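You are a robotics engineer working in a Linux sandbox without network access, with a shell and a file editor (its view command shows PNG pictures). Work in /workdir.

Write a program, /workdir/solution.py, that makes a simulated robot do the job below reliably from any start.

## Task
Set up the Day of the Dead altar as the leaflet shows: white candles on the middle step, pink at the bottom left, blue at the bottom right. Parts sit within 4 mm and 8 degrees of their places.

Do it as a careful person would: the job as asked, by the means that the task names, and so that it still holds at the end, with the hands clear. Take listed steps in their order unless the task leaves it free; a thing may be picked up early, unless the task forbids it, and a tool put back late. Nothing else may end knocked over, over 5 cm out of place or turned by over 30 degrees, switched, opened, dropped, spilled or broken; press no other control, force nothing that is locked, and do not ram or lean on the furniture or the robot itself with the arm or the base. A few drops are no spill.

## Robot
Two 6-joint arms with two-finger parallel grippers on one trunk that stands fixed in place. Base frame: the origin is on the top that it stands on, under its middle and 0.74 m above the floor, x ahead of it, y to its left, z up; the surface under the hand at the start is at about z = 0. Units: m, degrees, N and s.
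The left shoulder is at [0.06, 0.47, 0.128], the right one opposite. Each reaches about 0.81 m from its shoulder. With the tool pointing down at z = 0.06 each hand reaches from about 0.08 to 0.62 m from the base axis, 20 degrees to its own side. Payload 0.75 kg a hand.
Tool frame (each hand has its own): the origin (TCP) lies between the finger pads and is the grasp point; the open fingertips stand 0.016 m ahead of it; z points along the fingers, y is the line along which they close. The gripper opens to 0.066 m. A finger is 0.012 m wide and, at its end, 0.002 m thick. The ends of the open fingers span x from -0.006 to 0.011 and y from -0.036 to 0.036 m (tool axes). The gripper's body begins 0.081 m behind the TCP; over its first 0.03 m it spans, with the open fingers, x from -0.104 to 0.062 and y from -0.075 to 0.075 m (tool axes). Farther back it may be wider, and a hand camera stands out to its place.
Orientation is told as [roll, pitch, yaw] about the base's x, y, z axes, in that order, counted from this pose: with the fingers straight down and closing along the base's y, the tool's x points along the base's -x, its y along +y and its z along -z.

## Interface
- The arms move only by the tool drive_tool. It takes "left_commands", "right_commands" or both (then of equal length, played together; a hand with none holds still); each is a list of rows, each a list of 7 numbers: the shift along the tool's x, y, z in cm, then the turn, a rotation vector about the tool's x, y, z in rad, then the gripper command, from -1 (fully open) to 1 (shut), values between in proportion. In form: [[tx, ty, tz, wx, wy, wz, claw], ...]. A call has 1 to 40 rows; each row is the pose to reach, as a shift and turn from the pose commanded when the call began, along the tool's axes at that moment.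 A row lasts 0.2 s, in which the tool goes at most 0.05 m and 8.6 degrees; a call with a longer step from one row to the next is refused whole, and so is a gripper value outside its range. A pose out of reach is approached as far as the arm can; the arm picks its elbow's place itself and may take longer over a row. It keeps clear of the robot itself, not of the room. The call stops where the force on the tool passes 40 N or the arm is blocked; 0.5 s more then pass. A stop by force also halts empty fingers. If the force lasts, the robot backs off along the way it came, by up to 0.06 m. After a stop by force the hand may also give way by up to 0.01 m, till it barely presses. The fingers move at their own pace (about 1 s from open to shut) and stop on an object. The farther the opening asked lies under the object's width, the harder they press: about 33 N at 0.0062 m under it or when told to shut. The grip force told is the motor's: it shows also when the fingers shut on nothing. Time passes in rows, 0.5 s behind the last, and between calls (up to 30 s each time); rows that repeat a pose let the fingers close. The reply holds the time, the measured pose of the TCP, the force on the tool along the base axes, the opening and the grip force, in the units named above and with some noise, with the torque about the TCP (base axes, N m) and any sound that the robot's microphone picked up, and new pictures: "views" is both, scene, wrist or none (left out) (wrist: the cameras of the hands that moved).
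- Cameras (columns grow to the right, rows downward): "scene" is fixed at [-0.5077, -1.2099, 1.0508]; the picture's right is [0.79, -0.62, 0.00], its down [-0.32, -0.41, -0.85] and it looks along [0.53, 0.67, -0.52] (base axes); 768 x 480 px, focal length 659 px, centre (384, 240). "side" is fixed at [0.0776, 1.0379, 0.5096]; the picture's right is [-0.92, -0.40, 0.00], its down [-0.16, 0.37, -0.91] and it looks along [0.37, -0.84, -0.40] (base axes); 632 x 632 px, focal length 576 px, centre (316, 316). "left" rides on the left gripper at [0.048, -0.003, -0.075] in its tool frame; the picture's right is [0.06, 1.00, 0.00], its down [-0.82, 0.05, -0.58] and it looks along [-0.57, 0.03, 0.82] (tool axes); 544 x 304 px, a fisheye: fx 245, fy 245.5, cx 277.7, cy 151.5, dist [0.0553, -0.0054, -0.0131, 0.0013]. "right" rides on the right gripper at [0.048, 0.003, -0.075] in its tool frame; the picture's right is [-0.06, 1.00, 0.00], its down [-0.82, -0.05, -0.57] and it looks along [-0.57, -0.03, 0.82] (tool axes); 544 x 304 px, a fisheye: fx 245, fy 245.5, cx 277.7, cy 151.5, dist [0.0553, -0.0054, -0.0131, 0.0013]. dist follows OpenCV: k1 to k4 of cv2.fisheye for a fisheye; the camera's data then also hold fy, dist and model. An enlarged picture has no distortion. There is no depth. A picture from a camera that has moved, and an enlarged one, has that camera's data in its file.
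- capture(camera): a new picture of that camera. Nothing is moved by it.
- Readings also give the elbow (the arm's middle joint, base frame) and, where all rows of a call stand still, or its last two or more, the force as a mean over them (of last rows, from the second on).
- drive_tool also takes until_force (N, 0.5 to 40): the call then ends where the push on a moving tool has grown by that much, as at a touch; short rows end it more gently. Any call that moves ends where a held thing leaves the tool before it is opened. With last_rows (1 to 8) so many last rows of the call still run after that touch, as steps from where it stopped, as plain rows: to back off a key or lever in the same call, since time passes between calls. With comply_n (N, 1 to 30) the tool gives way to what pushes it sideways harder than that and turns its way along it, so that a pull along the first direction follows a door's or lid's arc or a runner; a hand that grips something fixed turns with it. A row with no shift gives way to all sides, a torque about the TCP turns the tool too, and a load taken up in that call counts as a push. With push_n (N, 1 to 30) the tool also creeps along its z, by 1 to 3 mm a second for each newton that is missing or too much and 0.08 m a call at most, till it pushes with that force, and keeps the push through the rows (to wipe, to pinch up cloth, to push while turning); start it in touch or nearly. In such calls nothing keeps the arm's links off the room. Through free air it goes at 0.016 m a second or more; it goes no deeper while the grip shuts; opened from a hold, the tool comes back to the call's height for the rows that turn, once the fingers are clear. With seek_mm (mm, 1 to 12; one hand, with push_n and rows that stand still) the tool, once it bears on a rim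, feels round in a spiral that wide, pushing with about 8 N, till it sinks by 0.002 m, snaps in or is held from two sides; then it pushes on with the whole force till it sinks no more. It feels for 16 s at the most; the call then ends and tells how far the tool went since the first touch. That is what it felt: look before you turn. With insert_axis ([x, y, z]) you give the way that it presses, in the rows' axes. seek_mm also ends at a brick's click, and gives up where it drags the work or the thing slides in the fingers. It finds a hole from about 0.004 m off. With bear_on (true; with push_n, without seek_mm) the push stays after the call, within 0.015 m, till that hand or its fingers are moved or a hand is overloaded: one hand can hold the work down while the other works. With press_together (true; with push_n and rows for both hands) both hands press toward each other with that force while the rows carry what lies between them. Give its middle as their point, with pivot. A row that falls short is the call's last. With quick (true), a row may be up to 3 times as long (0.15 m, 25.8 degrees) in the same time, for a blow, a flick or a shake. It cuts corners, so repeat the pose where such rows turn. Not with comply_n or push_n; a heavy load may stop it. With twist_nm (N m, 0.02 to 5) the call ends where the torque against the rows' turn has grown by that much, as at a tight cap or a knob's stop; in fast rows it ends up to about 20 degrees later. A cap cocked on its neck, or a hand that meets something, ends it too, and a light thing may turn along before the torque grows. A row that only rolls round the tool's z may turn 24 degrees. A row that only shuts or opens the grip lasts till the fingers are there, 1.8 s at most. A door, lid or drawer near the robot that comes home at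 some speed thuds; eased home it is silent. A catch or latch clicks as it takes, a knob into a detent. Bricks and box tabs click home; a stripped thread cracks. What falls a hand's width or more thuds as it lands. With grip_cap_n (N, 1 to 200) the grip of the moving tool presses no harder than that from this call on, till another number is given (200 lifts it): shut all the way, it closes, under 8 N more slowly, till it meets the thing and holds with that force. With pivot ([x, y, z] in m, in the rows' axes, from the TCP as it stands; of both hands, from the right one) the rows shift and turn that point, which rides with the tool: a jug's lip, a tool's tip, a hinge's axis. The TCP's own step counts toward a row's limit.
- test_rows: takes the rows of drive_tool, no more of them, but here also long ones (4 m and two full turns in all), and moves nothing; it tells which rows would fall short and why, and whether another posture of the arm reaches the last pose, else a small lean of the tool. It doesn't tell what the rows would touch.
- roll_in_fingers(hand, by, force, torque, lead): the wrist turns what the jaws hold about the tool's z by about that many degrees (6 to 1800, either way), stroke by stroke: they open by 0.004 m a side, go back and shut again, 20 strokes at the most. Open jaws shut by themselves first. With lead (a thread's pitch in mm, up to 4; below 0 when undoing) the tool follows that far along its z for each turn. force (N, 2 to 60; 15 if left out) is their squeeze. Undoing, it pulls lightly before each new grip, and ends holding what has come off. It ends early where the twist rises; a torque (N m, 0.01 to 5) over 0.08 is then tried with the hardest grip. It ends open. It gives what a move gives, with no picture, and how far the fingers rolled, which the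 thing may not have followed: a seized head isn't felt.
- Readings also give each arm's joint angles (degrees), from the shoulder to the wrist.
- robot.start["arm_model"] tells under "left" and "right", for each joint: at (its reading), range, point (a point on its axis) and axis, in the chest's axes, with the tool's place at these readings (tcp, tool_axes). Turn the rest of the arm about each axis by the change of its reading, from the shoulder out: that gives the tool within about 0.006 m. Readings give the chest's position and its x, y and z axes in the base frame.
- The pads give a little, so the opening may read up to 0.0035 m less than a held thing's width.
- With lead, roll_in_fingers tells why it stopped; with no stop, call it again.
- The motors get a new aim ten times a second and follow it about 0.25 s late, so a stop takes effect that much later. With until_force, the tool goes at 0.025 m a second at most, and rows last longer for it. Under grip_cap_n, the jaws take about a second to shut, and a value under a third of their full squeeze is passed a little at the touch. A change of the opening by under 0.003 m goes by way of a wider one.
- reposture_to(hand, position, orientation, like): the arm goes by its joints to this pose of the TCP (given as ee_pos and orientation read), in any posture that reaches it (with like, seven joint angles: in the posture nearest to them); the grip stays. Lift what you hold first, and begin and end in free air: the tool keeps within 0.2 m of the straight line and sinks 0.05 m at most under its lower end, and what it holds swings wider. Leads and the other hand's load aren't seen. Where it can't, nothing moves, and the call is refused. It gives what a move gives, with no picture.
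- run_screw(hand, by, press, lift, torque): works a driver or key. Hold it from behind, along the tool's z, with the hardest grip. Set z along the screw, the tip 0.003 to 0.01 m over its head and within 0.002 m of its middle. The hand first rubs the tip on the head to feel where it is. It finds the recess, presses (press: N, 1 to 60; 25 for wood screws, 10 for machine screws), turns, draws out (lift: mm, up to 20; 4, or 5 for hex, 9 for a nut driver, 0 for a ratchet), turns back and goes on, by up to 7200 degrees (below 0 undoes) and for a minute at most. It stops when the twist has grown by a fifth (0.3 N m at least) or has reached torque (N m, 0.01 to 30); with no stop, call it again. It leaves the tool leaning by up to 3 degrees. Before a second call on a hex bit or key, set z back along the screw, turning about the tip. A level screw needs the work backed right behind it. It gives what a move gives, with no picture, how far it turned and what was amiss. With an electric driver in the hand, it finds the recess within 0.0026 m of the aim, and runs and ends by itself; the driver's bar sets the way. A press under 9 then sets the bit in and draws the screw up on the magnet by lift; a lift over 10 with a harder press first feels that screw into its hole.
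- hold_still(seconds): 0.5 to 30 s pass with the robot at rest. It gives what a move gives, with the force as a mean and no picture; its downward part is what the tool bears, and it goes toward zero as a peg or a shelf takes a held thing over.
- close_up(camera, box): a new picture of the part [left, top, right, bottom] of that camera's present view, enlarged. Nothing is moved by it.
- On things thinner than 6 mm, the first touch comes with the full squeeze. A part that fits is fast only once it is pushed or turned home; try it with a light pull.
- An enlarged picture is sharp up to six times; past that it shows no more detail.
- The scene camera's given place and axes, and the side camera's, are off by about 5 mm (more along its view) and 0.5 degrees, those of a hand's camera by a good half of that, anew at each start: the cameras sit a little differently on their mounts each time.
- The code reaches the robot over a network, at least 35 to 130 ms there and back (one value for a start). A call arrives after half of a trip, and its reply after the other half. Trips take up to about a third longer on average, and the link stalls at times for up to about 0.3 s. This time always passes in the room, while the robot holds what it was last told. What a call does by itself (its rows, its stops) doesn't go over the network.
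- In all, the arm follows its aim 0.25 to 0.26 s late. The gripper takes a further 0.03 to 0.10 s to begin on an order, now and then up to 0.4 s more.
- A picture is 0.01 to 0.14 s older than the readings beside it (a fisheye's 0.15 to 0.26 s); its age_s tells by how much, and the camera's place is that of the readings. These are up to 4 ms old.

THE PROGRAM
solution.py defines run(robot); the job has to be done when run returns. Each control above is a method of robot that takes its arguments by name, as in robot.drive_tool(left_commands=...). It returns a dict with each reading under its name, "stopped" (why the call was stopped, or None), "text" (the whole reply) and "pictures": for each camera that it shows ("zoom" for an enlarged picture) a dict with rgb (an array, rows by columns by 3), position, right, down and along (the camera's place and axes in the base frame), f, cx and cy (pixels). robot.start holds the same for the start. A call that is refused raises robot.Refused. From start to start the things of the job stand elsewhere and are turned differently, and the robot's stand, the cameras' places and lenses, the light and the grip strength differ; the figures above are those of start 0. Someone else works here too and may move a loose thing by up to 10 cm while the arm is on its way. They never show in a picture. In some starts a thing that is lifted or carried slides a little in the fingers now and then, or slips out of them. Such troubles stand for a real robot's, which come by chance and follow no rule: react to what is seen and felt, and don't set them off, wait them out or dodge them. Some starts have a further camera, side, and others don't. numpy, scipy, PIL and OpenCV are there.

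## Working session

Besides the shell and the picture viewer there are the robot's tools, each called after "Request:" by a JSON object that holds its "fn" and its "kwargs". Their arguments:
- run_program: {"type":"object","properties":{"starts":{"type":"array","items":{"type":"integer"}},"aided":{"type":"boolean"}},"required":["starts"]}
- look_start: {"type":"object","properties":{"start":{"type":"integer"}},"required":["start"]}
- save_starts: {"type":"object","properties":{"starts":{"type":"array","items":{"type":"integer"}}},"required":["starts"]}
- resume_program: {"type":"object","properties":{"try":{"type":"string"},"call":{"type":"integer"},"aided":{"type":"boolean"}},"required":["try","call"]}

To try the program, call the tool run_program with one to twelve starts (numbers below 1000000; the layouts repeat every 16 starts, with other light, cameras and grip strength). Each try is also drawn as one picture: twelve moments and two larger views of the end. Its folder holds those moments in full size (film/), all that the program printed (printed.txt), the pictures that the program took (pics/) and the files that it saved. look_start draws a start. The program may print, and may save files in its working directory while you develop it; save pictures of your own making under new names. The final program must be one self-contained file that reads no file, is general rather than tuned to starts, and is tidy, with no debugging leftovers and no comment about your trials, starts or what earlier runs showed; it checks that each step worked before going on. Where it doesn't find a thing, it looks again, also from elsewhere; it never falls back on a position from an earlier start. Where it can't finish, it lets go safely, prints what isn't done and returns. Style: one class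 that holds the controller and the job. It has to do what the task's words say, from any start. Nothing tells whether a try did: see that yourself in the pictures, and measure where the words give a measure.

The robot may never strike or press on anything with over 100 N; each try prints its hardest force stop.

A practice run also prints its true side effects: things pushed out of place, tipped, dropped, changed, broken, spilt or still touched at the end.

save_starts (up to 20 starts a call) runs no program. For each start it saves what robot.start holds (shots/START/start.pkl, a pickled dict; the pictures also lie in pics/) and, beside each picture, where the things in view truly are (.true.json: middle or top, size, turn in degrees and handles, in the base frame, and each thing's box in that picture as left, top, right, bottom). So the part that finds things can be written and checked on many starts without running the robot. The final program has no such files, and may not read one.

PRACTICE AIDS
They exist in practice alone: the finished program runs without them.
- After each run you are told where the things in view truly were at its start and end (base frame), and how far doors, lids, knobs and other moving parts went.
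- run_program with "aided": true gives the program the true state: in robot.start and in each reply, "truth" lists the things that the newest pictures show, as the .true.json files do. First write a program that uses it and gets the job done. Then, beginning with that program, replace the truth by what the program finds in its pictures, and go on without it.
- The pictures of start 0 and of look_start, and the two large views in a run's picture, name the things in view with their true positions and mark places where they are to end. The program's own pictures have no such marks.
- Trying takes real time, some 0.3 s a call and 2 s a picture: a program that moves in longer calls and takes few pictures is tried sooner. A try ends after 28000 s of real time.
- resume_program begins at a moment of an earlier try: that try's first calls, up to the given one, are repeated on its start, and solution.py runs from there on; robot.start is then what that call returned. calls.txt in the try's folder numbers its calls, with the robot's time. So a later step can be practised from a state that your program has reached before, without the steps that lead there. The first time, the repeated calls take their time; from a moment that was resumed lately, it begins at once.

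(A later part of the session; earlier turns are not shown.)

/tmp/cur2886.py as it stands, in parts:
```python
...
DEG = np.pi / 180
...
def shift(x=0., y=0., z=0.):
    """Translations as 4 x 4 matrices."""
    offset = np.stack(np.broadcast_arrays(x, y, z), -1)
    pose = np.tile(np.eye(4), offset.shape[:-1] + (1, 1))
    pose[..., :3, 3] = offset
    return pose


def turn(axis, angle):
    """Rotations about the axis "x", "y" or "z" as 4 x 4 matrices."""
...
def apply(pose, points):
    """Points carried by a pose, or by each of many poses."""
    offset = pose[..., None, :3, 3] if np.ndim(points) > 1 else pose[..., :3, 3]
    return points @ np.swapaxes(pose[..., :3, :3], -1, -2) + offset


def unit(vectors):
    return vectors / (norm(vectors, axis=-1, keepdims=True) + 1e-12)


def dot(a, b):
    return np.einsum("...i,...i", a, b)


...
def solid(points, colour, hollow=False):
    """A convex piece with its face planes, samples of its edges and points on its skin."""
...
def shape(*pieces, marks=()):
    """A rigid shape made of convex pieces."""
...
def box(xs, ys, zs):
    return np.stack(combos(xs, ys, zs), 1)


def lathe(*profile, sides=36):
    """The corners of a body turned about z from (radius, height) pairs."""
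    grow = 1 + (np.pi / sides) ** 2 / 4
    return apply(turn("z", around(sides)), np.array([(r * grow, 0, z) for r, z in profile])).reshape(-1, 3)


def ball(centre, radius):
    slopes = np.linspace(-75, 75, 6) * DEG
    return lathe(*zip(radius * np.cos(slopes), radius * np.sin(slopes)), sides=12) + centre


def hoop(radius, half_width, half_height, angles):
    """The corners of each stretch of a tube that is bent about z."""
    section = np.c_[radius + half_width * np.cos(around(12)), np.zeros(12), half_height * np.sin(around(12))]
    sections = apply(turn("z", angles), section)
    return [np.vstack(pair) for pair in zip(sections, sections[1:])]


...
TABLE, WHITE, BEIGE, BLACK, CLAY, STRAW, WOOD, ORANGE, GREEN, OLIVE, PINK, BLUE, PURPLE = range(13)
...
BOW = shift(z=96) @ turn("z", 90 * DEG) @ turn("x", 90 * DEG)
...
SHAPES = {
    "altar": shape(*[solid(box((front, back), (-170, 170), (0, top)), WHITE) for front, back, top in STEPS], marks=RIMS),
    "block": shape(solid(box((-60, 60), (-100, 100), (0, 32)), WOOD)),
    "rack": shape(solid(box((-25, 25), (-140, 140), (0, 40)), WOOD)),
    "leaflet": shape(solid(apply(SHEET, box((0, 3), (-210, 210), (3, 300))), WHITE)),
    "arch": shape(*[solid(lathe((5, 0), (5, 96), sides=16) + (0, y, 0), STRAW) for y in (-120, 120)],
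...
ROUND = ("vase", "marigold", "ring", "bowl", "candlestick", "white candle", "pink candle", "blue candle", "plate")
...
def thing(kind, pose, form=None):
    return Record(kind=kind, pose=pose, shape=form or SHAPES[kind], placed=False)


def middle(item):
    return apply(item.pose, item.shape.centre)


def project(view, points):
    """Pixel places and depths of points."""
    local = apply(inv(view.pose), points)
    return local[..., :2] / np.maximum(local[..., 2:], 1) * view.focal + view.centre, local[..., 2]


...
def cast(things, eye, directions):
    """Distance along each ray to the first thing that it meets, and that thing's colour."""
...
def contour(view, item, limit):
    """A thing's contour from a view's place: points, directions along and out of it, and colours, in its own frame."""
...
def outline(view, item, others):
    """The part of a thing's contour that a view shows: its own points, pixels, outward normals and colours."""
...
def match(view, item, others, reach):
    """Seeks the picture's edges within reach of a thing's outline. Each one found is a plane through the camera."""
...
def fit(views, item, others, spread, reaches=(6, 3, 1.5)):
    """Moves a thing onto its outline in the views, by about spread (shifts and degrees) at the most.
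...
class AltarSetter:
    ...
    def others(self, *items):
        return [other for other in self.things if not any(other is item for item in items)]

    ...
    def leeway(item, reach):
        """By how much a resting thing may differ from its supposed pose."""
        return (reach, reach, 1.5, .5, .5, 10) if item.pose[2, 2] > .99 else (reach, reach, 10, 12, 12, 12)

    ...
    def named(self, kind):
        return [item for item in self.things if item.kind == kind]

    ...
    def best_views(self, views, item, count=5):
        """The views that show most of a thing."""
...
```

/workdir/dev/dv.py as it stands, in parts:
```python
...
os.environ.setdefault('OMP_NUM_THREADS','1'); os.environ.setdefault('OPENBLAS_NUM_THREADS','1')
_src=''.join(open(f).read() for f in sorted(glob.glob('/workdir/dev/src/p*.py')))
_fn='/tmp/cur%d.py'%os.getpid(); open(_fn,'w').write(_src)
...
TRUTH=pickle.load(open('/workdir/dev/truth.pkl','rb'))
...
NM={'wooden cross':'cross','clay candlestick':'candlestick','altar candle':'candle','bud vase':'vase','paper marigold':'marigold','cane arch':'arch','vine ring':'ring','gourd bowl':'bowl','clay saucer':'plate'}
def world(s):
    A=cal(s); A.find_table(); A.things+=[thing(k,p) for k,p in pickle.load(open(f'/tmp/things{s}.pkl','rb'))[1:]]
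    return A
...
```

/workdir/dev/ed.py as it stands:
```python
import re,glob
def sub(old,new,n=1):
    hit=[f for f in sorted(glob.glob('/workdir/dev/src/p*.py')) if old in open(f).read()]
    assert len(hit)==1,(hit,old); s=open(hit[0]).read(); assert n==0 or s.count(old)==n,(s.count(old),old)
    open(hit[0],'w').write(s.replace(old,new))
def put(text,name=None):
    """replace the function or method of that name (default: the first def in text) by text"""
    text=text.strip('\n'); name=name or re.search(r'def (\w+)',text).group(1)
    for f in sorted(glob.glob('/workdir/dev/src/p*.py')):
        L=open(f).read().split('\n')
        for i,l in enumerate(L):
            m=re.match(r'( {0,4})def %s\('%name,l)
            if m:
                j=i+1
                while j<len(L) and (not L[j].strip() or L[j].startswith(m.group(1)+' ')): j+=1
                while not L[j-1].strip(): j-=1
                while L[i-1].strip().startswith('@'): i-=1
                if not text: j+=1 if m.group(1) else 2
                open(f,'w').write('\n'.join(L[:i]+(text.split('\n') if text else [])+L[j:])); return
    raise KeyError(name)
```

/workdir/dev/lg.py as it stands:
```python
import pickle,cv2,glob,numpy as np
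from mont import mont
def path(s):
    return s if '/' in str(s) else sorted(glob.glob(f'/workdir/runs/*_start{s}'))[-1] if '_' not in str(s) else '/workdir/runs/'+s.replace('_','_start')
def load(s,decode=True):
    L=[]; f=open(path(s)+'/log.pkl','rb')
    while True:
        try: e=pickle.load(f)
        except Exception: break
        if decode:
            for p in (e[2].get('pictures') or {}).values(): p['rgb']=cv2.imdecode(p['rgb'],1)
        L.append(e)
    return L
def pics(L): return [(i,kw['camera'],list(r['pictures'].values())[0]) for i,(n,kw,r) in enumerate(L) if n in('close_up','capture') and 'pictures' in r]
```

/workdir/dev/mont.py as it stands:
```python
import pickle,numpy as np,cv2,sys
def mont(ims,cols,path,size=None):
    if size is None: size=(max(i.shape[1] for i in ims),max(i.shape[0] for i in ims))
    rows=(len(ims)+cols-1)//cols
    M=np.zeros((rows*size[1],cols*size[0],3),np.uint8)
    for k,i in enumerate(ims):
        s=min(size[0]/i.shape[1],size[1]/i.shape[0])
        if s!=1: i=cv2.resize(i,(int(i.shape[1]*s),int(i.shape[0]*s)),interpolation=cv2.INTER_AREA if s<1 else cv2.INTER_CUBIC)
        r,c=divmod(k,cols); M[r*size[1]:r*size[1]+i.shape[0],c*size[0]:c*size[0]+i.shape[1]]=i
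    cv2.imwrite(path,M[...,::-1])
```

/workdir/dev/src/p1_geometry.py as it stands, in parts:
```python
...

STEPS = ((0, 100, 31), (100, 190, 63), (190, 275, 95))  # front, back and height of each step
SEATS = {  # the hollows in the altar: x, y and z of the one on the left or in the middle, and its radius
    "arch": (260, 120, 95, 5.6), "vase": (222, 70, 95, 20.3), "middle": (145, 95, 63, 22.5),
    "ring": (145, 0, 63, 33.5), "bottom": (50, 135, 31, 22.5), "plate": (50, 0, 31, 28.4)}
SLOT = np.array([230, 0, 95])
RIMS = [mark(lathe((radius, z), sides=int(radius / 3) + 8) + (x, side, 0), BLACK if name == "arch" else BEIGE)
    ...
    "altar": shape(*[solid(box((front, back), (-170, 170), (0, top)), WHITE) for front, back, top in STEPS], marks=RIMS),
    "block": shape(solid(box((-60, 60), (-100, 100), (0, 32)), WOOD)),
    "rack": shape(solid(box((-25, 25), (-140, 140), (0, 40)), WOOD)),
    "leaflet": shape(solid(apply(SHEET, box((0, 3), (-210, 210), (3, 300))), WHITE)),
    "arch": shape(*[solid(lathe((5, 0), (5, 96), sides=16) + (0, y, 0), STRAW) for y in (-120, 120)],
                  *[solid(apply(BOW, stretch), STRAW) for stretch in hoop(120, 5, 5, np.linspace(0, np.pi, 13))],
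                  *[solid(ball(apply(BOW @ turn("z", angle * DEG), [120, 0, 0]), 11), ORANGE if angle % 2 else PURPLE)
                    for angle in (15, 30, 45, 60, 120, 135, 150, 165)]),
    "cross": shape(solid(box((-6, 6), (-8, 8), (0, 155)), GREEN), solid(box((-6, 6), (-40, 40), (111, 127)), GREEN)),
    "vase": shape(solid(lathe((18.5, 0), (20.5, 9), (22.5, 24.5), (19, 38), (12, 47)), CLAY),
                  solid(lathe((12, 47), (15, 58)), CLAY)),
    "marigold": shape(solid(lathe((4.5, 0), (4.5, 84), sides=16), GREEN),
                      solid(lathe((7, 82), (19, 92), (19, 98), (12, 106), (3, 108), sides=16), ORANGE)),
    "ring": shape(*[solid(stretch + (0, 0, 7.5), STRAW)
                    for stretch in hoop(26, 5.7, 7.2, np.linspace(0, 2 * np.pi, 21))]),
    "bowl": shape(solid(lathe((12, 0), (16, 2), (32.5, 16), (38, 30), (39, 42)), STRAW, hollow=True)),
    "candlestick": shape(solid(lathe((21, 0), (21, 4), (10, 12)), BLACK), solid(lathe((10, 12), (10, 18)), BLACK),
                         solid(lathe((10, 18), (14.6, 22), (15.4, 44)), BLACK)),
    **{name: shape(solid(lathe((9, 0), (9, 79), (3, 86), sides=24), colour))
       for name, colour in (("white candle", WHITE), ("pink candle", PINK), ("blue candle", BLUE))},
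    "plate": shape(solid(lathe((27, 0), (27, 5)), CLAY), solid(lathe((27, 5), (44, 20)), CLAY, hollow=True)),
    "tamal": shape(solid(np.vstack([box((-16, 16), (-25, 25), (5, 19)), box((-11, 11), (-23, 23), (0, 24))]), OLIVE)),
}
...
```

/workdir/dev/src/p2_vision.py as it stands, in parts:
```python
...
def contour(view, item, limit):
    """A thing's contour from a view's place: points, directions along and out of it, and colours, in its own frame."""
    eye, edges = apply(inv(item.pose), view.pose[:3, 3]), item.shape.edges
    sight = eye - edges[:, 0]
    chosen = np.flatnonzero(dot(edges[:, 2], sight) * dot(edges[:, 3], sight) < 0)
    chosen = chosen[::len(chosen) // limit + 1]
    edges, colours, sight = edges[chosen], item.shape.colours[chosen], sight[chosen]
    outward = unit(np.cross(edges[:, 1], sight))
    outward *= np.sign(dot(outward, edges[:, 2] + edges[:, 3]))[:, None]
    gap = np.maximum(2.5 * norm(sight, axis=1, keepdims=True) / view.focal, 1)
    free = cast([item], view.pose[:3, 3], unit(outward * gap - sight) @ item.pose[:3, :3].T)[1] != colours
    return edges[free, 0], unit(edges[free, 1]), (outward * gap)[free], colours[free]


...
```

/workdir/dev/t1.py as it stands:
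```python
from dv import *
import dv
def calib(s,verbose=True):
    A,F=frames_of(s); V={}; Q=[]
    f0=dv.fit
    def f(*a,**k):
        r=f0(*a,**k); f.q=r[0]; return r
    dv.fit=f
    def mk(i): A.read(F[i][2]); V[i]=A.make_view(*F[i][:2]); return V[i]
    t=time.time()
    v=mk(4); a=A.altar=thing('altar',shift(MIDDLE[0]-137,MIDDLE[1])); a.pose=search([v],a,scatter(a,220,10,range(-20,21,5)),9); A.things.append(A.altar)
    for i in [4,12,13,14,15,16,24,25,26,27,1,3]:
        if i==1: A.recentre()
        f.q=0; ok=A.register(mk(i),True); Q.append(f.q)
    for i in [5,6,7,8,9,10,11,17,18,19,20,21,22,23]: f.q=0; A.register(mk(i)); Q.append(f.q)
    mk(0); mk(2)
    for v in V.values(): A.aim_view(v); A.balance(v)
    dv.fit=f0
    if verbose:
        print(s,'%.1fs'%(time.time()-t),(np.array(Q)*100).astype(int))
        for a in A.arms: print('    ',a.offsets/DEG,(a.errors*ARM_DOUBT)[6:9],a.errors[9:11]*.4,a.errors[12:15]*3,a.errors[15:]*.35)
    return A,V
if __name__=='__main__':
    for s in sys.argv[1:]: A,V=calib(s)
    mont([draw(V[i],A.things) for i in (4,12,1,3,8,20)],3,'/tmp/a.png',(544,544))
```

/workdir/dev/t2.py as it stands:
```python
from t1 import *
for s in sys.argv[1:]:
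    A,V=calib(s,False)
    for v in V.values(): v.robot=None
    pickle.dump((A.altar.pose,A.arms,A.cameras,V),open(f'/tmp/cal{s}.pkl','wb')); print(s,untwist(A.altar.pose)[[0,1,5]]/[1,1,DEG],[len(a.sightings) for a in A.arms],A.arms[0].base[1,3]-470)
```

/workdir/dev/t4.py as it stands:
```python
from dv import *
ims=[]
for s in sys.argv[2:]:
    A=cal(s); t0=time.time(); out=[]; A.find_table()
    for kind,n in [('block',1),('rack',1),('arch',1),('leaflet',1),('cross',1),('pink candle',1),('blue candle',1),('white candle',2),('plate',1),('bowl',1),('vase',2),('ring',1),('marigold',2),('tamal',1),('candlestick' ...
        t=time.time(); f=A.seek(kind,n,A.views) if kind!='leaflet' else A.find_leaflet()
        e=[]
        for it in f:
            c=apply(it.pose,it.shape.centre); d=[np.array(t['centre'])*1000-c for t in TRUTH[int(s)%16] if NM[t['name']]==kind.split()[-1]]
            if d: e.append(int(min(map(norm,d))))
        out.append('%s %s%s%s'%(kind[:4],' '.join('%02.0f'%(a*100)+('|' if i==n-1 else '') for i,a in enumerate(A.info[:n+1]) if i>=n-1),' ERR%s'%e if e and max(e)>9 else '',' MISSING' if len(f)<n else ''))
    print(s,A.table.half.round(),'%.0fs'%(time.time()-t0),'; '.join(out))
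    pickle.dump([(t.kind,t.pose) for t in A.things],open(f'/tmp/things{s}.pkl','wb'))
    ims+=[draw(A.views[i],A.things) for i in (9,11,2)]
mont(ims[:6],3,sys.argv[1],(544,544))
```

View /tmp/a.png

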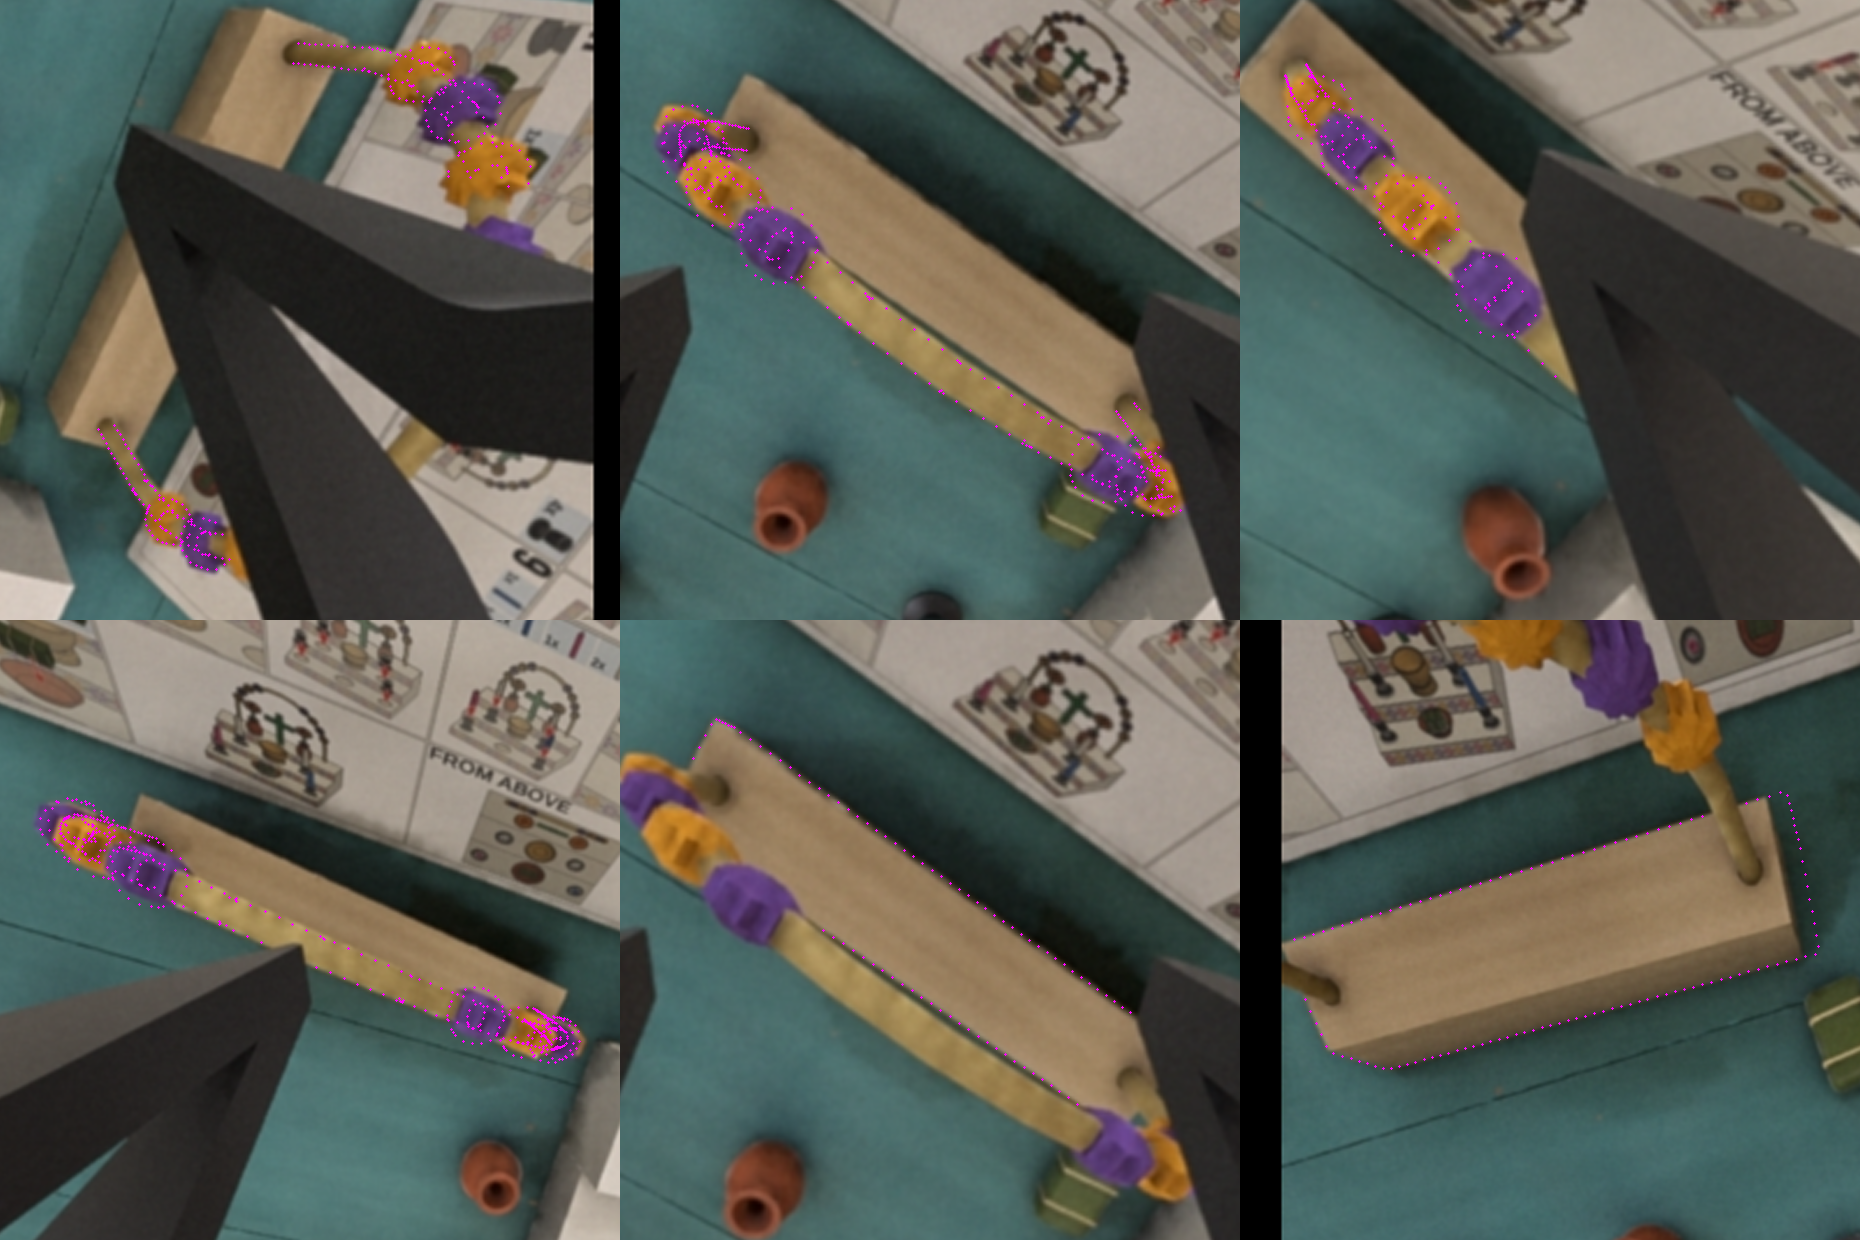

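```bash
cd /workdir/dev; cat > /tmp/e.py <<'E'
import sys; sys.path.insert(0,'/workdir/dev')
from ed import *
sub('(-140, 140), (0, 40)','(-135, 135), (0, 40)')
sub('''    free = cast([item], view.pose[:3, 3], unit(outward * gap - sight) @ item.pose[:3, :3].T)[1] != colours
''','''    depth, beside = cast([item], view.pose[:3, 3], unit(outward * gap - sight) @ item.pose[:3, :3].T)
    free = (beside != colours) & (depth > norm(sight, axis=1) - 3 * gap[:, 0])
''')
sub('''solid(ball(apply(BOW @ turn("z", angle * DEG), [120, 0, 0]), 11), ORANGE if angle % 2 else PURPLE)''','''solid(ball(0, 13) * (.7, 1, 1) + apply(BOW @ turn("z", angle * DEG), [120, 0, 0]),
                          ORANGE if angle % 2 else PURPLE)''')
E
python /tmp/e.py
cat > r1.py <<'E'
from dv import *
def resid(v,it,others,reach=3):
    m=match(v,it,others,reach)
    if not m or not len(m.points): return np.zeros((0,7))
    pts,along,outw,col=contour(v,it,700); k=cKDTree(pts).query(m.points)[1]; o=unit(outw[k])
    e=dot(apply(it.pose,m.points),m.planes)-m.levels; sg=np.sign(dot(o@it.pose[:3,:3].T,m.planes))
    return np.c_[m.points,o,-e*sg]
if __name__=='__main__':
  R={}
  for s in (16,18,20,21,22,23,27,28,29,31):
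    A=world(s)
    for it in A.things:
        if it.kind not in sys.argv[1:]: continue
        V=A.best_views(A.views,it); q=fit(V,it,A.others(it),A.leeway(it,10),(10,6,3,1.5))[0]
        R.setdefault(it.kind,[]).append((q,it.pose[2,3],np.vstack([resid(v,it,A.others(it)) for v in V if v.camera in('left','right')])))
  pickle.dump(R,open('/tmp/res.pkl','wb'))
  for k,r in R.items():
    X=np.vstack([a[2] for a in r]); print(k,np.array([a[0] for a in r]),np.array([a[1] for a in r]))
    if k in ROUND:
        rr=norm(X[:,:2],axis=1); key=np.c_[(rr/4).round()*4,(X[:,2]/5).round()*5,(np.arctan2(X[:,5],dot(X[:,3:5],X[:,:2])/rr)/DEG/45).round()*45]
    elif k=='arch':
        ang=np.arctan2(X[:,2]-96,abs(X[:,1])); rad=X[:,4]*np.sign(X[:,1])*np.cos(ang.clip(0))+X[:,5]*np.sin(ang.clip(0)); key=np.c_[np.where(ang<.1,0,np.where(ang<1.17,1,2)),(np.arctan2(abs(X[:,3]),rad)/DEG/30).round()*30]
    else: key=np.c_[(X[:,3:6]*1.4).round()]
    for u in np.unique(key,axis=0):
        x=X[(key==u).all(1)]
        if len(x)>len(X)/60: print('   ',u,len(x),np.percentile(x[:,6],[25,50,75]))
E
python r1.py arch rack ring bowl tamal block
```

```text
block [0.83 0.97 0.95 0.93 0.96 0.9  0.94 0.88 0.94 0.94] [2.86 2.64 2.34 2.29 2.8  2.25 2.57 2.65 2.97 2.56]
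    [-1. -1. -0.] 100 [-0.78 -0.47 -0.19]
    [-1. -0. -1.] 156 [0.35 0.57 0.74]
    [-1. -0. -0.] 1338 [-0.09  0.13  0.34]
    [-1.  0.  1.] 313 [0.02 0.16 0.31]
    [ 0. -1. -0.] 525 [-0.16  0.05  0.27]
    [-0. -1.  1.] 401 [-0.15  0.05  0.19]
    [ 0.  1. -1.] 99 [0.2  0.46 0.62]
    [ 0.  1. -0.] 450 [-0.63 -0.06  0.2 ]
    [0. 1. 1.] 398 [-0.03  0.1   0.29]
    [ 1. -0. -0.] 1041 [0.02 0.19 0.42]
    [1. 0. 1.] 657 [-0.04  0.09  0.21]
rack [0.73 0.74 0.81 0.66 0.7  0.9  0.8  0.89 0.76 0.74] [3.24 2.36 3.38 2.73 2.17 2.37 2.46 1.65 2.05 1.54]
    [-1. -0. -1.] 309 [0.04 0.18 0.44]
    [-1.  0.  0.] 799 [-0.17  0.01  0.22]
    [-1.  0.  1.] 284 [-0.03  0.06  0.13]
    [-0. -1.  0.] 215 [-0.54 -0.08  0.07]
    [ 0.  1. -0.] 133 [-0.75 -0.15  0.08]
    [ 1. -0. -1.] 258 [-0.05  0.06  0.15]
    [1. 0. 0.] 779 [-0.24  0.01  0.19]
    [1. 0. 1.] 368 [0.   0.17 0.24]
arch [0.59 0.58 0.63 0.57 0.56 0.6  0.57 0.61 0.59 0.61] [6.08 6.36 6.62 5.67 5.69 6.71 5.76 5.94 5.48 5.87]
    [0. 0.] 132 [0.24 0.55 0.98]
    [ 0. 30.] 181 [0.09 0.34 0.92]
    [ 0. 60.] 181 [0.14 0.53 1.47]
    [ 0. 90.] 89 [-0.11  0.24  1.47]
    [  0. 120.] 116 [0.11 0.47 1.27]
    [  0. 150.] 152 [0.12 0.69 1.06]
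    [  0. 180.] 151 [0.2  0.56 1.08]
    [1. 0.] 95 [-0.12  0.1   0.35]
    [ 1. 30.] 446 [0.1  0.55 0.98]
    [ 1. 60.] 608 [-0.15  0.21  0.57]
    [ 1. 90.] 642 [-0.41 -0.06  0.3 ]
    [  1. 120.] 322 [-0.25  0.2   0.53]
    [  1. 150.] 231 [-0.04  0.46  0.86]
    [  1. 180.] 79 [-0.05  0.29  0.61]
    [ 2. 90.] 295 [0.11 0.39 0.79]
bowl [0.81 0.91 0.73 0.81 0.71 0.82 0.84 0.88 0.95 0.77] [1.71 1.48 0.88 1.22 1.14 1.47 1.49 1.27 1.7  0.95]
    [ 32.  15. -45.] 717 [-0.06  0.22  0.43]
    [36. 25. -0.] 161 [-2.98  0.07  0.5 ]
    [36. 30. -0.] 1166 [-1.05 -0.36  0.01]
    [40. 35. -0.] 182 [-0.54 -0.06  0.17]
    [40. 40.  0.] 2151 [-0.18  0.05  0.2 ]
    [40. 40. 45.] 1127 [-2.59 -0.01  0.21]
ring [0.68 0.66 0.61 0.74 0.55 0.69 0.51 0.7  0.52 0.54] [1.4  1.62 2.81 2.28 0.76 1.57 3.12 1.38 2.07 2.17]
    [  20.    5. -180.] 1204 [-2.09 -1.16 -0.05]
    [  20.    5. -135.] 723 [-3.12 -2.32  0.51]
    [  20.   10. -180.] 353 [-1.59 -1.08 -0.56]
    [ 20.  10. 135.] 630 [-0.79 -0.41  0.03]
    [ 20.  10. 180.] 1573 [-1.05 -0.47  0.06]
    [  24.    0. -135.] 378 [-2.16  0.71  1.9 ]
    [ 24.  15. 135.] 278 [-0.67 -0.06  0.47]
    [ 28.   0. -45.] 403 [-1.77 -0.01  2.2 ]
    [28. 15. 45.] 713 [-0.45  0.13  0.81]
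    [ 32.   5. -45.] 840 [-1.4  -0.56  1.09]
    [32.  5. -0.] 1715 [-0.51  0.4   1.19]
    [32. 10.  0.] 2825 [-0.62  0.09  0.7 ]
    [32. 10. 45.] 1167 [-0.39  0.14  0.54]
tamal [0.64 0.61 0.67 0.57 0.7  0.71 0.66 0.69 0.45 0.78] [-0.54  1.52 -1.83  0.13  1.29  1.64 -2.26 -1.09 -0.46  0.79]
    [-1. -1. -0.] 59 [-2.42 -1.48 -1.01]
    [-1. -0. -1.] 53 [-0.04  0.41  1.18]
    [-1.  0.  0.] 522 [-0.35  0.6   1.86]
    [-1.  0.  1.] 135 [0.16 1.06 2.4 ]
    [-0. -1. -1.] 60 [-0.67 -0.13  0.06]
    [-0. -1. -0.] 301 [-1.95 -0.42  0.14]
    [-0. -1.  1.] 129 [-0.91 -0.24  0.13]
    [-0.  1. -1.] 49 [-2.57 -2.   -0.8 ]
    [ 0.  1. -0.] 357 [-1.25 -0.44  0.07]
    [0. 1. 1.] 118 [-1.93 -0.61 -0.03]
    [ 1. -1. -0.] 52 [-2.23 -2.   -1.36]
    [ 1. -0. -1.] 109 [-0.33  0.22  0.75]
    [ 1. -0. -0.] 553 [-0.8   0.05  0.76]
    [1. 0. 1.] 121 [-0.32  0.11  0.81]
    [1. 1. 0.] 52 [-2.74 -2.44 -2.17]
```

```bash
cd /workdir/dev; python r1.py vase candlestick cross 'pink candle' plate marigold altar leaflet
```

```text
altar [0.93 0.89 0.88 0.88 0.88 0.89 0.91 0.92 0.85 0.93] [-0.02 -0.35 -0.1  -0.02  0.1  -0.06 -0.22 -0.18 -0.1  -0.33]
    [-1. -1. -1.] 254 [-0.02  0.13  0.25]
    [-1. -1. -0.] 774 [-1.72  0.01  0.26]
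    [-1. -0. -1.] 276 [-0.1   0.08  0.24]
    [-1. -0. -0.] 1844 [-0.32 -0.01  0.21]
    [-1.  1.  0.] 925 [-1.52 -0.03  0.24]
    [-0. -1. -1.] 229 [0.02 0.17 0.28]
    [-0. -1.  0.] 1362 [-0.2   0.04  0.28]
    [-0. -1.  1.] 469 [-0.15  0.03  0.21]
    [ 0.  1. -0.] 822 [-0.14  0.09  0.3 ]
    [0. 1. 1.] 1075 [-0.3  -0.06  0.11]
    [ 1. -1. -0.] 747 [-0.35  0.03  0.28]
    [ 1. -0.  0.] 810 [-0.36  0.06  0.3 ]
    [1. 0. 1.] 1145 [-0.05  0.07  0.25]
    [1. 1. 0.] 589 [-0.14  0.07  0.29]
    [1. 1. 1.] 340 [-0.15  0.11  0.29]
leaflet [0.65 0.81 0.79 0.73 0.72 0.88 0.66 0.92 0.66 0.64] [2.87 4.36 6.18 5.09 6.5  5.29 3.21 3.69 3.1  4.96]
    [-1. -1.  0.] 134 [-0.18 -0.05  0.08]
    [-1. -0. -0.] 1048 [-0.12 -0.    0.16]
    [-1.  1.  0.] 45 [-0.16 -0.12  0.16]
    [-0. -1.  0.] 349 [-0.09  0.02  0.12]
    [-0.  1.  0.] 54 [-0.35 -0.09 -0.02]
    [ 1. -1. -1.] 316 [-1.84 -1.17 -0.07]
cross [0.88 0.9  0.86 0.91 0.91 0.93 0.83 0.87 0.88 0.92] [6.74 5.58 6.76 6.53 6.89 7.29 6.41 6.41 7.23 6.76]
    [-1. -1. -0.] 659 [-0.31 -0.02  0.18]
    [-1. -0. -1.] 431 [-0.66 -0.31 -0.11]
    [-1.  0.  0.] 1258 [-0.43 -0.12  0.11]
    [-1.  1.  0.] 365 [-0.23  0.02  0.26]
    [ 0. -1. -0.] 270 [-0.39 -0.09  0.11]
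    [-0. -1.  1.] 116 [-0.65 -0.25  0.02]
    [ 0.  1. -0.] 313 [-0.76 -0.27  0.06]
    [ 1. -1. -0.] 248 [-0.63 -0.33 -0.02]
    [1. 0. 0.] 1194 [-0.72 -0.16  0.19]
    [1. 0. 1.] 504 [-0.89 -0.53 -0.15]
    [ 1.  1. -0.] 630 [-0.43 -0.1   0.13]
pink candle [0.92 0.92 0.9  0.99 0.98 0.95 0.95 0.96 0.97 0.94] [13.32 12.67 12.7  12.67 14.34 13.12 10.59 13.76 13.21 12.13]
    [ 4. 85. 45.] 89 [-0.61 -0.3  -0.01]
    [ 8. 25. -0.] 182 [-0.67 -0.19  0.85]
    [ 8. 30. -0.] 188 [-0.72 -0.31  0.15]
    [ 8. 35. -0.] 192 [-0.8  -0.37 -0.02]
    [ 8. 40. -0.] 194 [-0.79 -0.31  0.05]
    [ 8. 45. -0.] 194 [-0.67 -0.26  0.06]
    [ 8. 50.  0.] 193 [-0.6  -0.28  0.03]
    [ 8. 55.  0.] 194 [-0.56 -0.22  0.09]
    [ 8. 60.  0.] 195 [-0.53 -0.19  0.11]
    [ 8. 65. -0.] 194 [-0.53 -0.19  0.12]
    [ 8. 70.  0.] 194 [-0.33 -0.1   0.16]
    [ 8. 75.  0.] 194 [-0.3  -0.08  0.19]
    [ 8. 80.  0.] 434 [-0.16  0.05  0.3 ]
    [ 8. 80. 45.] 263 [-0.18  0.28  0.65]
plate [1.   0.97 0.97 0.99 1.   1.   0.98 0.94 0.76 0.92] [3.56 2.53 3.42 3.4  2.71 4.09 3.56 4.19 2.65 2.39]
    [ 28.   0. -45.] 137 [0.36 1.77 2.85]
    [ 44.  20. -45.] 650 [-0.08  0.09  0.35]
    [44. 20.  0.] 4777 [-0.07  0.12  0.33]
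    [44. 20. 45.] 1407 [-0.31  0.    0.24]
vase [0.83 0.81 0.91 0.87 0.95 0.8  0.87 0.7  0.95 0.88 0.85 0.74 0.92 0.64 0.88 0.86 0.79 0.63 0.75 0.7 ] [1.89 1.55 1.23 1.77 1.55 2.09 1.74 1.11 1.76 1.62 2.15 1.46 2.38 1.77 1.73 1.04 1.6  2.04 1.62 2.45]
    [16. 60. -0.] 1656 [-0.14  0.03  0.26]
    [16. 60. 45.] 949 [-0.45 -0.14  0.02]
    [ 20.   0. -45.] 635 [-0.84 -0.3  -0.06]
    [20.  0. -0.] 697 [-1.72 -1.   -0.44]
    [20.  5. -0.] 237 [-1.07 -0.55 -0.1 ]
    [20. 10. -0.] 781 [-0.52 -0.13  0.12]
    [20. 15. -0.] 272 [-0.31 -0.02  0.19]
    [20. 30.  0.] 407 [-0.77 -0.36  0.06]
    [20. 35.  0.] 270 [-0.89 -0.32  0.08]
    [20. 40.  0.] 579 [-0.72  0.4   1.75]
    [20. 40. 45.] 268 [-2.12 -0.42  1.32]
    [24. 25.  0.] 2045 [-1.   -0.32 -0.02]
marigold [0.7  0.6  0.72 0.7  0.64 0.66 0.73 0.69 0.69 0.61 0.71 0.69 0.74 0.7  0.62 0.65 0.7  0.73 0.69 0.63] [ 6.27 -1.13  3.67  4.92 -2.09  2.47  1.45  3.34  4.51  1.57  1.35  1.46  5.22  0.61  3.71  1.9   2.89  1.72  0.24  0.75]
    [  4.   0. -90.] 235 [-1.59 -0.65 -0.06]
    [  4.   0. -45.] 335 [-1.45 -0.78 -0.1 ]
    [4. 0. 0.] 252 [-0.92 -0.26  0.44]
    [4. 5. 0.] 344 [-0.72  0.01  0.89]
    [ 4. 10.  0.] 349 [-0.67  0.04  0.8 ]
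    [ 4. 15.  0.] 357 [-0.63 -0.01  0.83]
    [ 4. 20. -0.] 364 [-0.5  -0.03  0.7 ]
    [ 4. 25. -0.] 364 [-0.66 -0.    0.47]
    [ 4. 30.  0.] 367 [-0.68 -0.04  0.51]
    [ 4. 35.  0.] 370 [-0.7  -0.09  0.54]
    [ 4. 40.  0.] 370 [-0.7  -0.08  0.45]
    [ 4. 45.  0.] 370 [-0.72 -0.11  0.41]
    [ 4. 50.  0.] 370 [-0.76 -0.1   0.36]
    [ 4. 55.  0.] 367 [-0.75 -0.13  0.29]
    [ 4. 60.  0.] 356 [-0.88 -0.25  0.18]
    [ 4. 65.  0.] 346 [-0.94 -0.24  0.24]
    [ 4. 70.  0.] 334 [-0.92 -0.26  0.23]
    [ 4. 75.  0.] 273 [-0.59  0.1   0.85]
    [  4. 110.  90.] 219 [0.26 1.33 2.17]
    [  8.  80. -90.] 603 [-0.09  0.4   1.22]
    [  8.  80. -45.] 333 [-1.26  0.14  1.08]
    [  8.  85. -45.] 287 [-0.91  1.15  2.43]
    [ 12.  85. -45.] 282 [-1.39  0.16  2.22]
    [ 12. 105.  45.] 664 [-1.02 -0.28  0.78]
    [ 12. 105.  90.] 381 [-0.67  0.06  0.66]
    [ 16.  90. -45.] 296 [-0.71  0.56  1.89]
    [ 16. 100.  45.] 334 [-0.41  0.46  1.31]
    [ 20.  90. -45.] 662 [-0.31  0.71  2.11]
    [20. 90. -0.] 272 [0.04 1.24 2.66]
    [20. 95.  0.] 543 [-0.46  0.84  2.07]
    [ 20. 100.   0.] 257 [-0.08  0.75  2.11]
    [ 20. 100.  45.] 492 [-0.15  0.94  2.09]
candlestick [0.81 0.8  0.73 0.7  0.87 0.87 0.86 0.74 0.86 0.84 0.8  0.63 0.83 0.78 0.73 0.71 0.83 0.82 0.78 0.63 0.84 0.85 0.82 0.76 0.76 0.75 0.75 0.74 0.88 0.85 0.78 0.74 0.9  0.8  0.74 0.67 0.82 0.8  0.77 0.73] [2.01 1.41 0.7  1.57 1.09 1.25 1.34 1.69 1.76 1.88 2.2  1.49 1.69 1.07 1.6  1.45 0.63 2.12 1.75 1.   1.46 1.62 1.63 2.48 1.62 1.27 2.23 0.89 2.16 0.04 1.26 1.41 0.95 2.59 1.23 1.34 2.43 0.57 1.13 1.54]
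    [16. 30. -0.] 412 [-1.58 -0.87 -0.41]
    [16. 35. -0.] 467 [-1.21 -0.61 -0.11]
    [16. 40. -0.] 495 [-0.73 -0.28  0.12]
    [16. 45.  0.] 4485 [-0.46 -0.12  0.11]
    [16. 45. 45.] 2294 [-3.14 -0.31 -0.03]
    [ 20.   0. -45.] 1664 [-0.44 -0.09  0.24]
    [20.  0. -0.] 4287 [-1.04 -0.25  0.32]
    [20.  5.  0.] 4046 [-0.21  0.08  0.5 ]
    [20.  5. 45.] 572 [-1.45 -0.2   0.25]
```

```bash
cd /workdir/dev; cat > /tmp/e.py <<'E'
import sys; sys.path.insert(0,'/workdir/dev')
from ed import *
sub('((0, 100, 31), (100, 190, 63), (190, 275, 95))','((0, 100, 30), (100, 190, 62), (190, 275, 94))')
sub('''"arch": (260, 120, 95, 5.6), "vase": (222, 70, 95, 20.3), "middle": (145, 95, 63, 22.5),
    "ring": (145, 0, 63, 33.5), "bottom": (50, 135, 31, 22.5), "plate": (50, 0, 31, 28.4)}
SLOT = np.array([230, 0, 95])''','''"arch": (260, 120, 94, 5.6), "vase": (222, 70, 94, 20.3), "middle": (145, 95, 62, 22.5),
    "ring": (145, 0, 62, 33.5), "bottom": (50, 135, 30, 22.5), "plate": (50, 0, 30, 28.4)}
SLOT = np.array([230, 0, 94])''')
sub('(-100, 100), (0, 32)','(-100, 100), (0, 34)')
sub('(-135, 135), (0, 40)','(-135, 135), (0, 41)')
sub('(-210, 210), (3, 300)','(-210, 210), (8, 304)')
sub('lathe((5, 0), (5, 96), sides=16)','lathe((5.4, 0), (5.4, 96), sides=16)')
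sub('hoop(120, 5, 5,','hoop(120, 5.4, 5.4,')
sub('(-8, 8), (0, 155)','(-8, 8), (0, 156)')
sub('lathe((18.5, 0), (20.5, 9), (22.5, 24.5), (19, 38), (12, 47))','lathe((18, 0), (20.4, 9), (22.2, 24.5), (19, 38), (12, 47))')
sub('lathe((7, 82), (19, 92), (19, 98), (12, 106), (3, 108), sides=16)','lathe((7.5, 81), (20, 91), (20, 97), (12, 105), (3, 108), sides=16)')
sub('hoop(26, 5.7, 7.2,','hoop(26.5, 5.4, 7.2,')
sub('(10, 18), (14.6, 22), (15.4, 44)','(10, 18), (13.8, 22), (15.3, 44)')
sub('(9, 0), (9, 79), (3, 86)','(8.9, 0), (8.9, 85), (3, 92)')
sub('solid(lathe((27, 0), (27, 5)), CLAY), solid(lathe((27, 5), (44, 20)), CLAY, hollow=True)','solid(lathe((27, 0), (27, 5)), CLAY), solid(lathe((29, 5), (44, 22)), CLAY, hollow=True)')
sub('''solid(np.vstack([box((-16, 16), (-25, 25), (5, 19)), box((-11, 11), (-23, 23), (0, 24))]), OLIVE))''','''solid(np.vstack([box((-17, 17), (-17, 17), (5, 19)), box((-12, 12), (-25, 25), (5, 19)),
                                    box((-11, 11), (-20, 20), (0, 24))]), OLIVE))''')
sub('(32.5, 16), (38, 30)','(32.5, 16), (37.6, 30)')
E
python /tmp/e.py
sed -i "s/if len(f)<n else ''))$/if len(f)<n else '')) if (len(f)<n or (e and max(e)>9) or min(i.quality for i in f)<.55) else 0/" t4.py
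(python t2.py 16 17 18 19 20 21 22 23 >/dev/null && python t4.py /tmp/a.png 16 17 18 19 20 21 22 23) > /tmp/o1 2>&1 &
(python t2.py 24 25 26 27 28 29 30 31 >/dev/null && python t4.py /tmp/b.png 24 25 26 27 28 29 30 31) > /tmp/o2 2>&1; wait; cat /tmp/o1 /tmp/o2
```

```text
16 [428. 656.] 13s 
17 [492. 672.] 12s arch 49| 49; leaf 42| 40
18 [672. 424.] 12s 
19 [428. 666.] 13s rack 45| 41
20 [428. 656.] 14s 
21 [680. 428.] 14s 
22 [677. 441.] 13s cand 30| 25 ERR[4, 6, 346] MISSING
23 [656. 428.] 14s 
24 [424. 656.] 13s rack 50| 47; arch 13| 13 MISSING; leaf 43| 18; ring 47| 13
25 [427. 664.] 13s ring 54| 12
26 [427. 657.] 12s bloc 08| 07 MISSING; cros  MISSING; pink  MISSING; blue  MISSING; whit  MISSING; mari 34| 34 MISSING
27 [426. 659.] 13s 
28 [656. 424.] 13s 
29 [428. 656.] 14s ring 55| 16
30 [428. 659.] 13s arch 52| 51; cand 67| 58 ERR[5, 6, 3, 221]
31 [424. 660.] 14s 
```

```bash
cd /workdir/dev; cat >> dv.py <<'E'
def true_things(s):
    out=[]
    for t in TRUTH[int(s)%16]:
        k=NM[t['name']]; out.append((k,np.array(t['centre'])*1000))
    return out
def at(A,c,r=70,n=3,size=400):
    it=thing('x',shift(*c),shape(solid(ball(0,r),WHITE))); ims=[]
    for v in A.best_views(A.views,thing('x',shift(*c),SHAPES['vase']))[::-1][:n]:
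        px=project(v,apply(it.pose,it.shape.corners))[0]; c0=(px.min(0)+px.max(0))/2; h=(px.max(0)-px.min(0)).max()/2; z=size/2/h
        M=np.array([[z,0,size/2-z*c0[0]],[0,z,size/2-z*c0[1]]]); im=cv2.warpAffine(v.rgb,M,(size,size),flags=cv2.INTER_CUBIC)
        for t in A.things:
            for u in outline(v,t,A.others(t))[1]@M[:,:2].T+M[:,2]: cv2.circle(im,tuple(int(round(a)) for a in u),1,(255,0,255),-1)
        ims.append(im)
    return ims+[np.zeros((size,size,3),'u1')]*(n-len(ims))
E
cat > /tmp/v.py <<'E'
import sys; sys.path.insert(0,'/workdir/dev')
from dv import *
ims=[]
for s,k,r in ((22,'candlestick',70),(30,'candlestick',70),(24,'arch',170),(26,'cross',170)):
    A=world(s)
    for kk,c in true_things(s):
        if kk==k and all(norm(middle(i)-c)>10 for i in A.named(k)): print(s,c); ims+=at(A,c,r,2,380)
    if k=='candlestick':
        for i in A.named(k):
            if all(norm(middle(i)-c)>10 for _,c in true_things(s)): print('false',middle(i)); ims+=at(A,middle(i),70,1,380)
mont(ims,4,'/tmp/a.png')
E
python /tmp/v.py
```

```text
22 [272. 311.  22.]
22 [493. 129.  22.]
false [558.12 604.78  22.05]
30 [134. 170.  22.]
false [ 93.09 555.92  22.71]
24 [367. 498. 117.]
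26 [ 454. -372.   84.]
```

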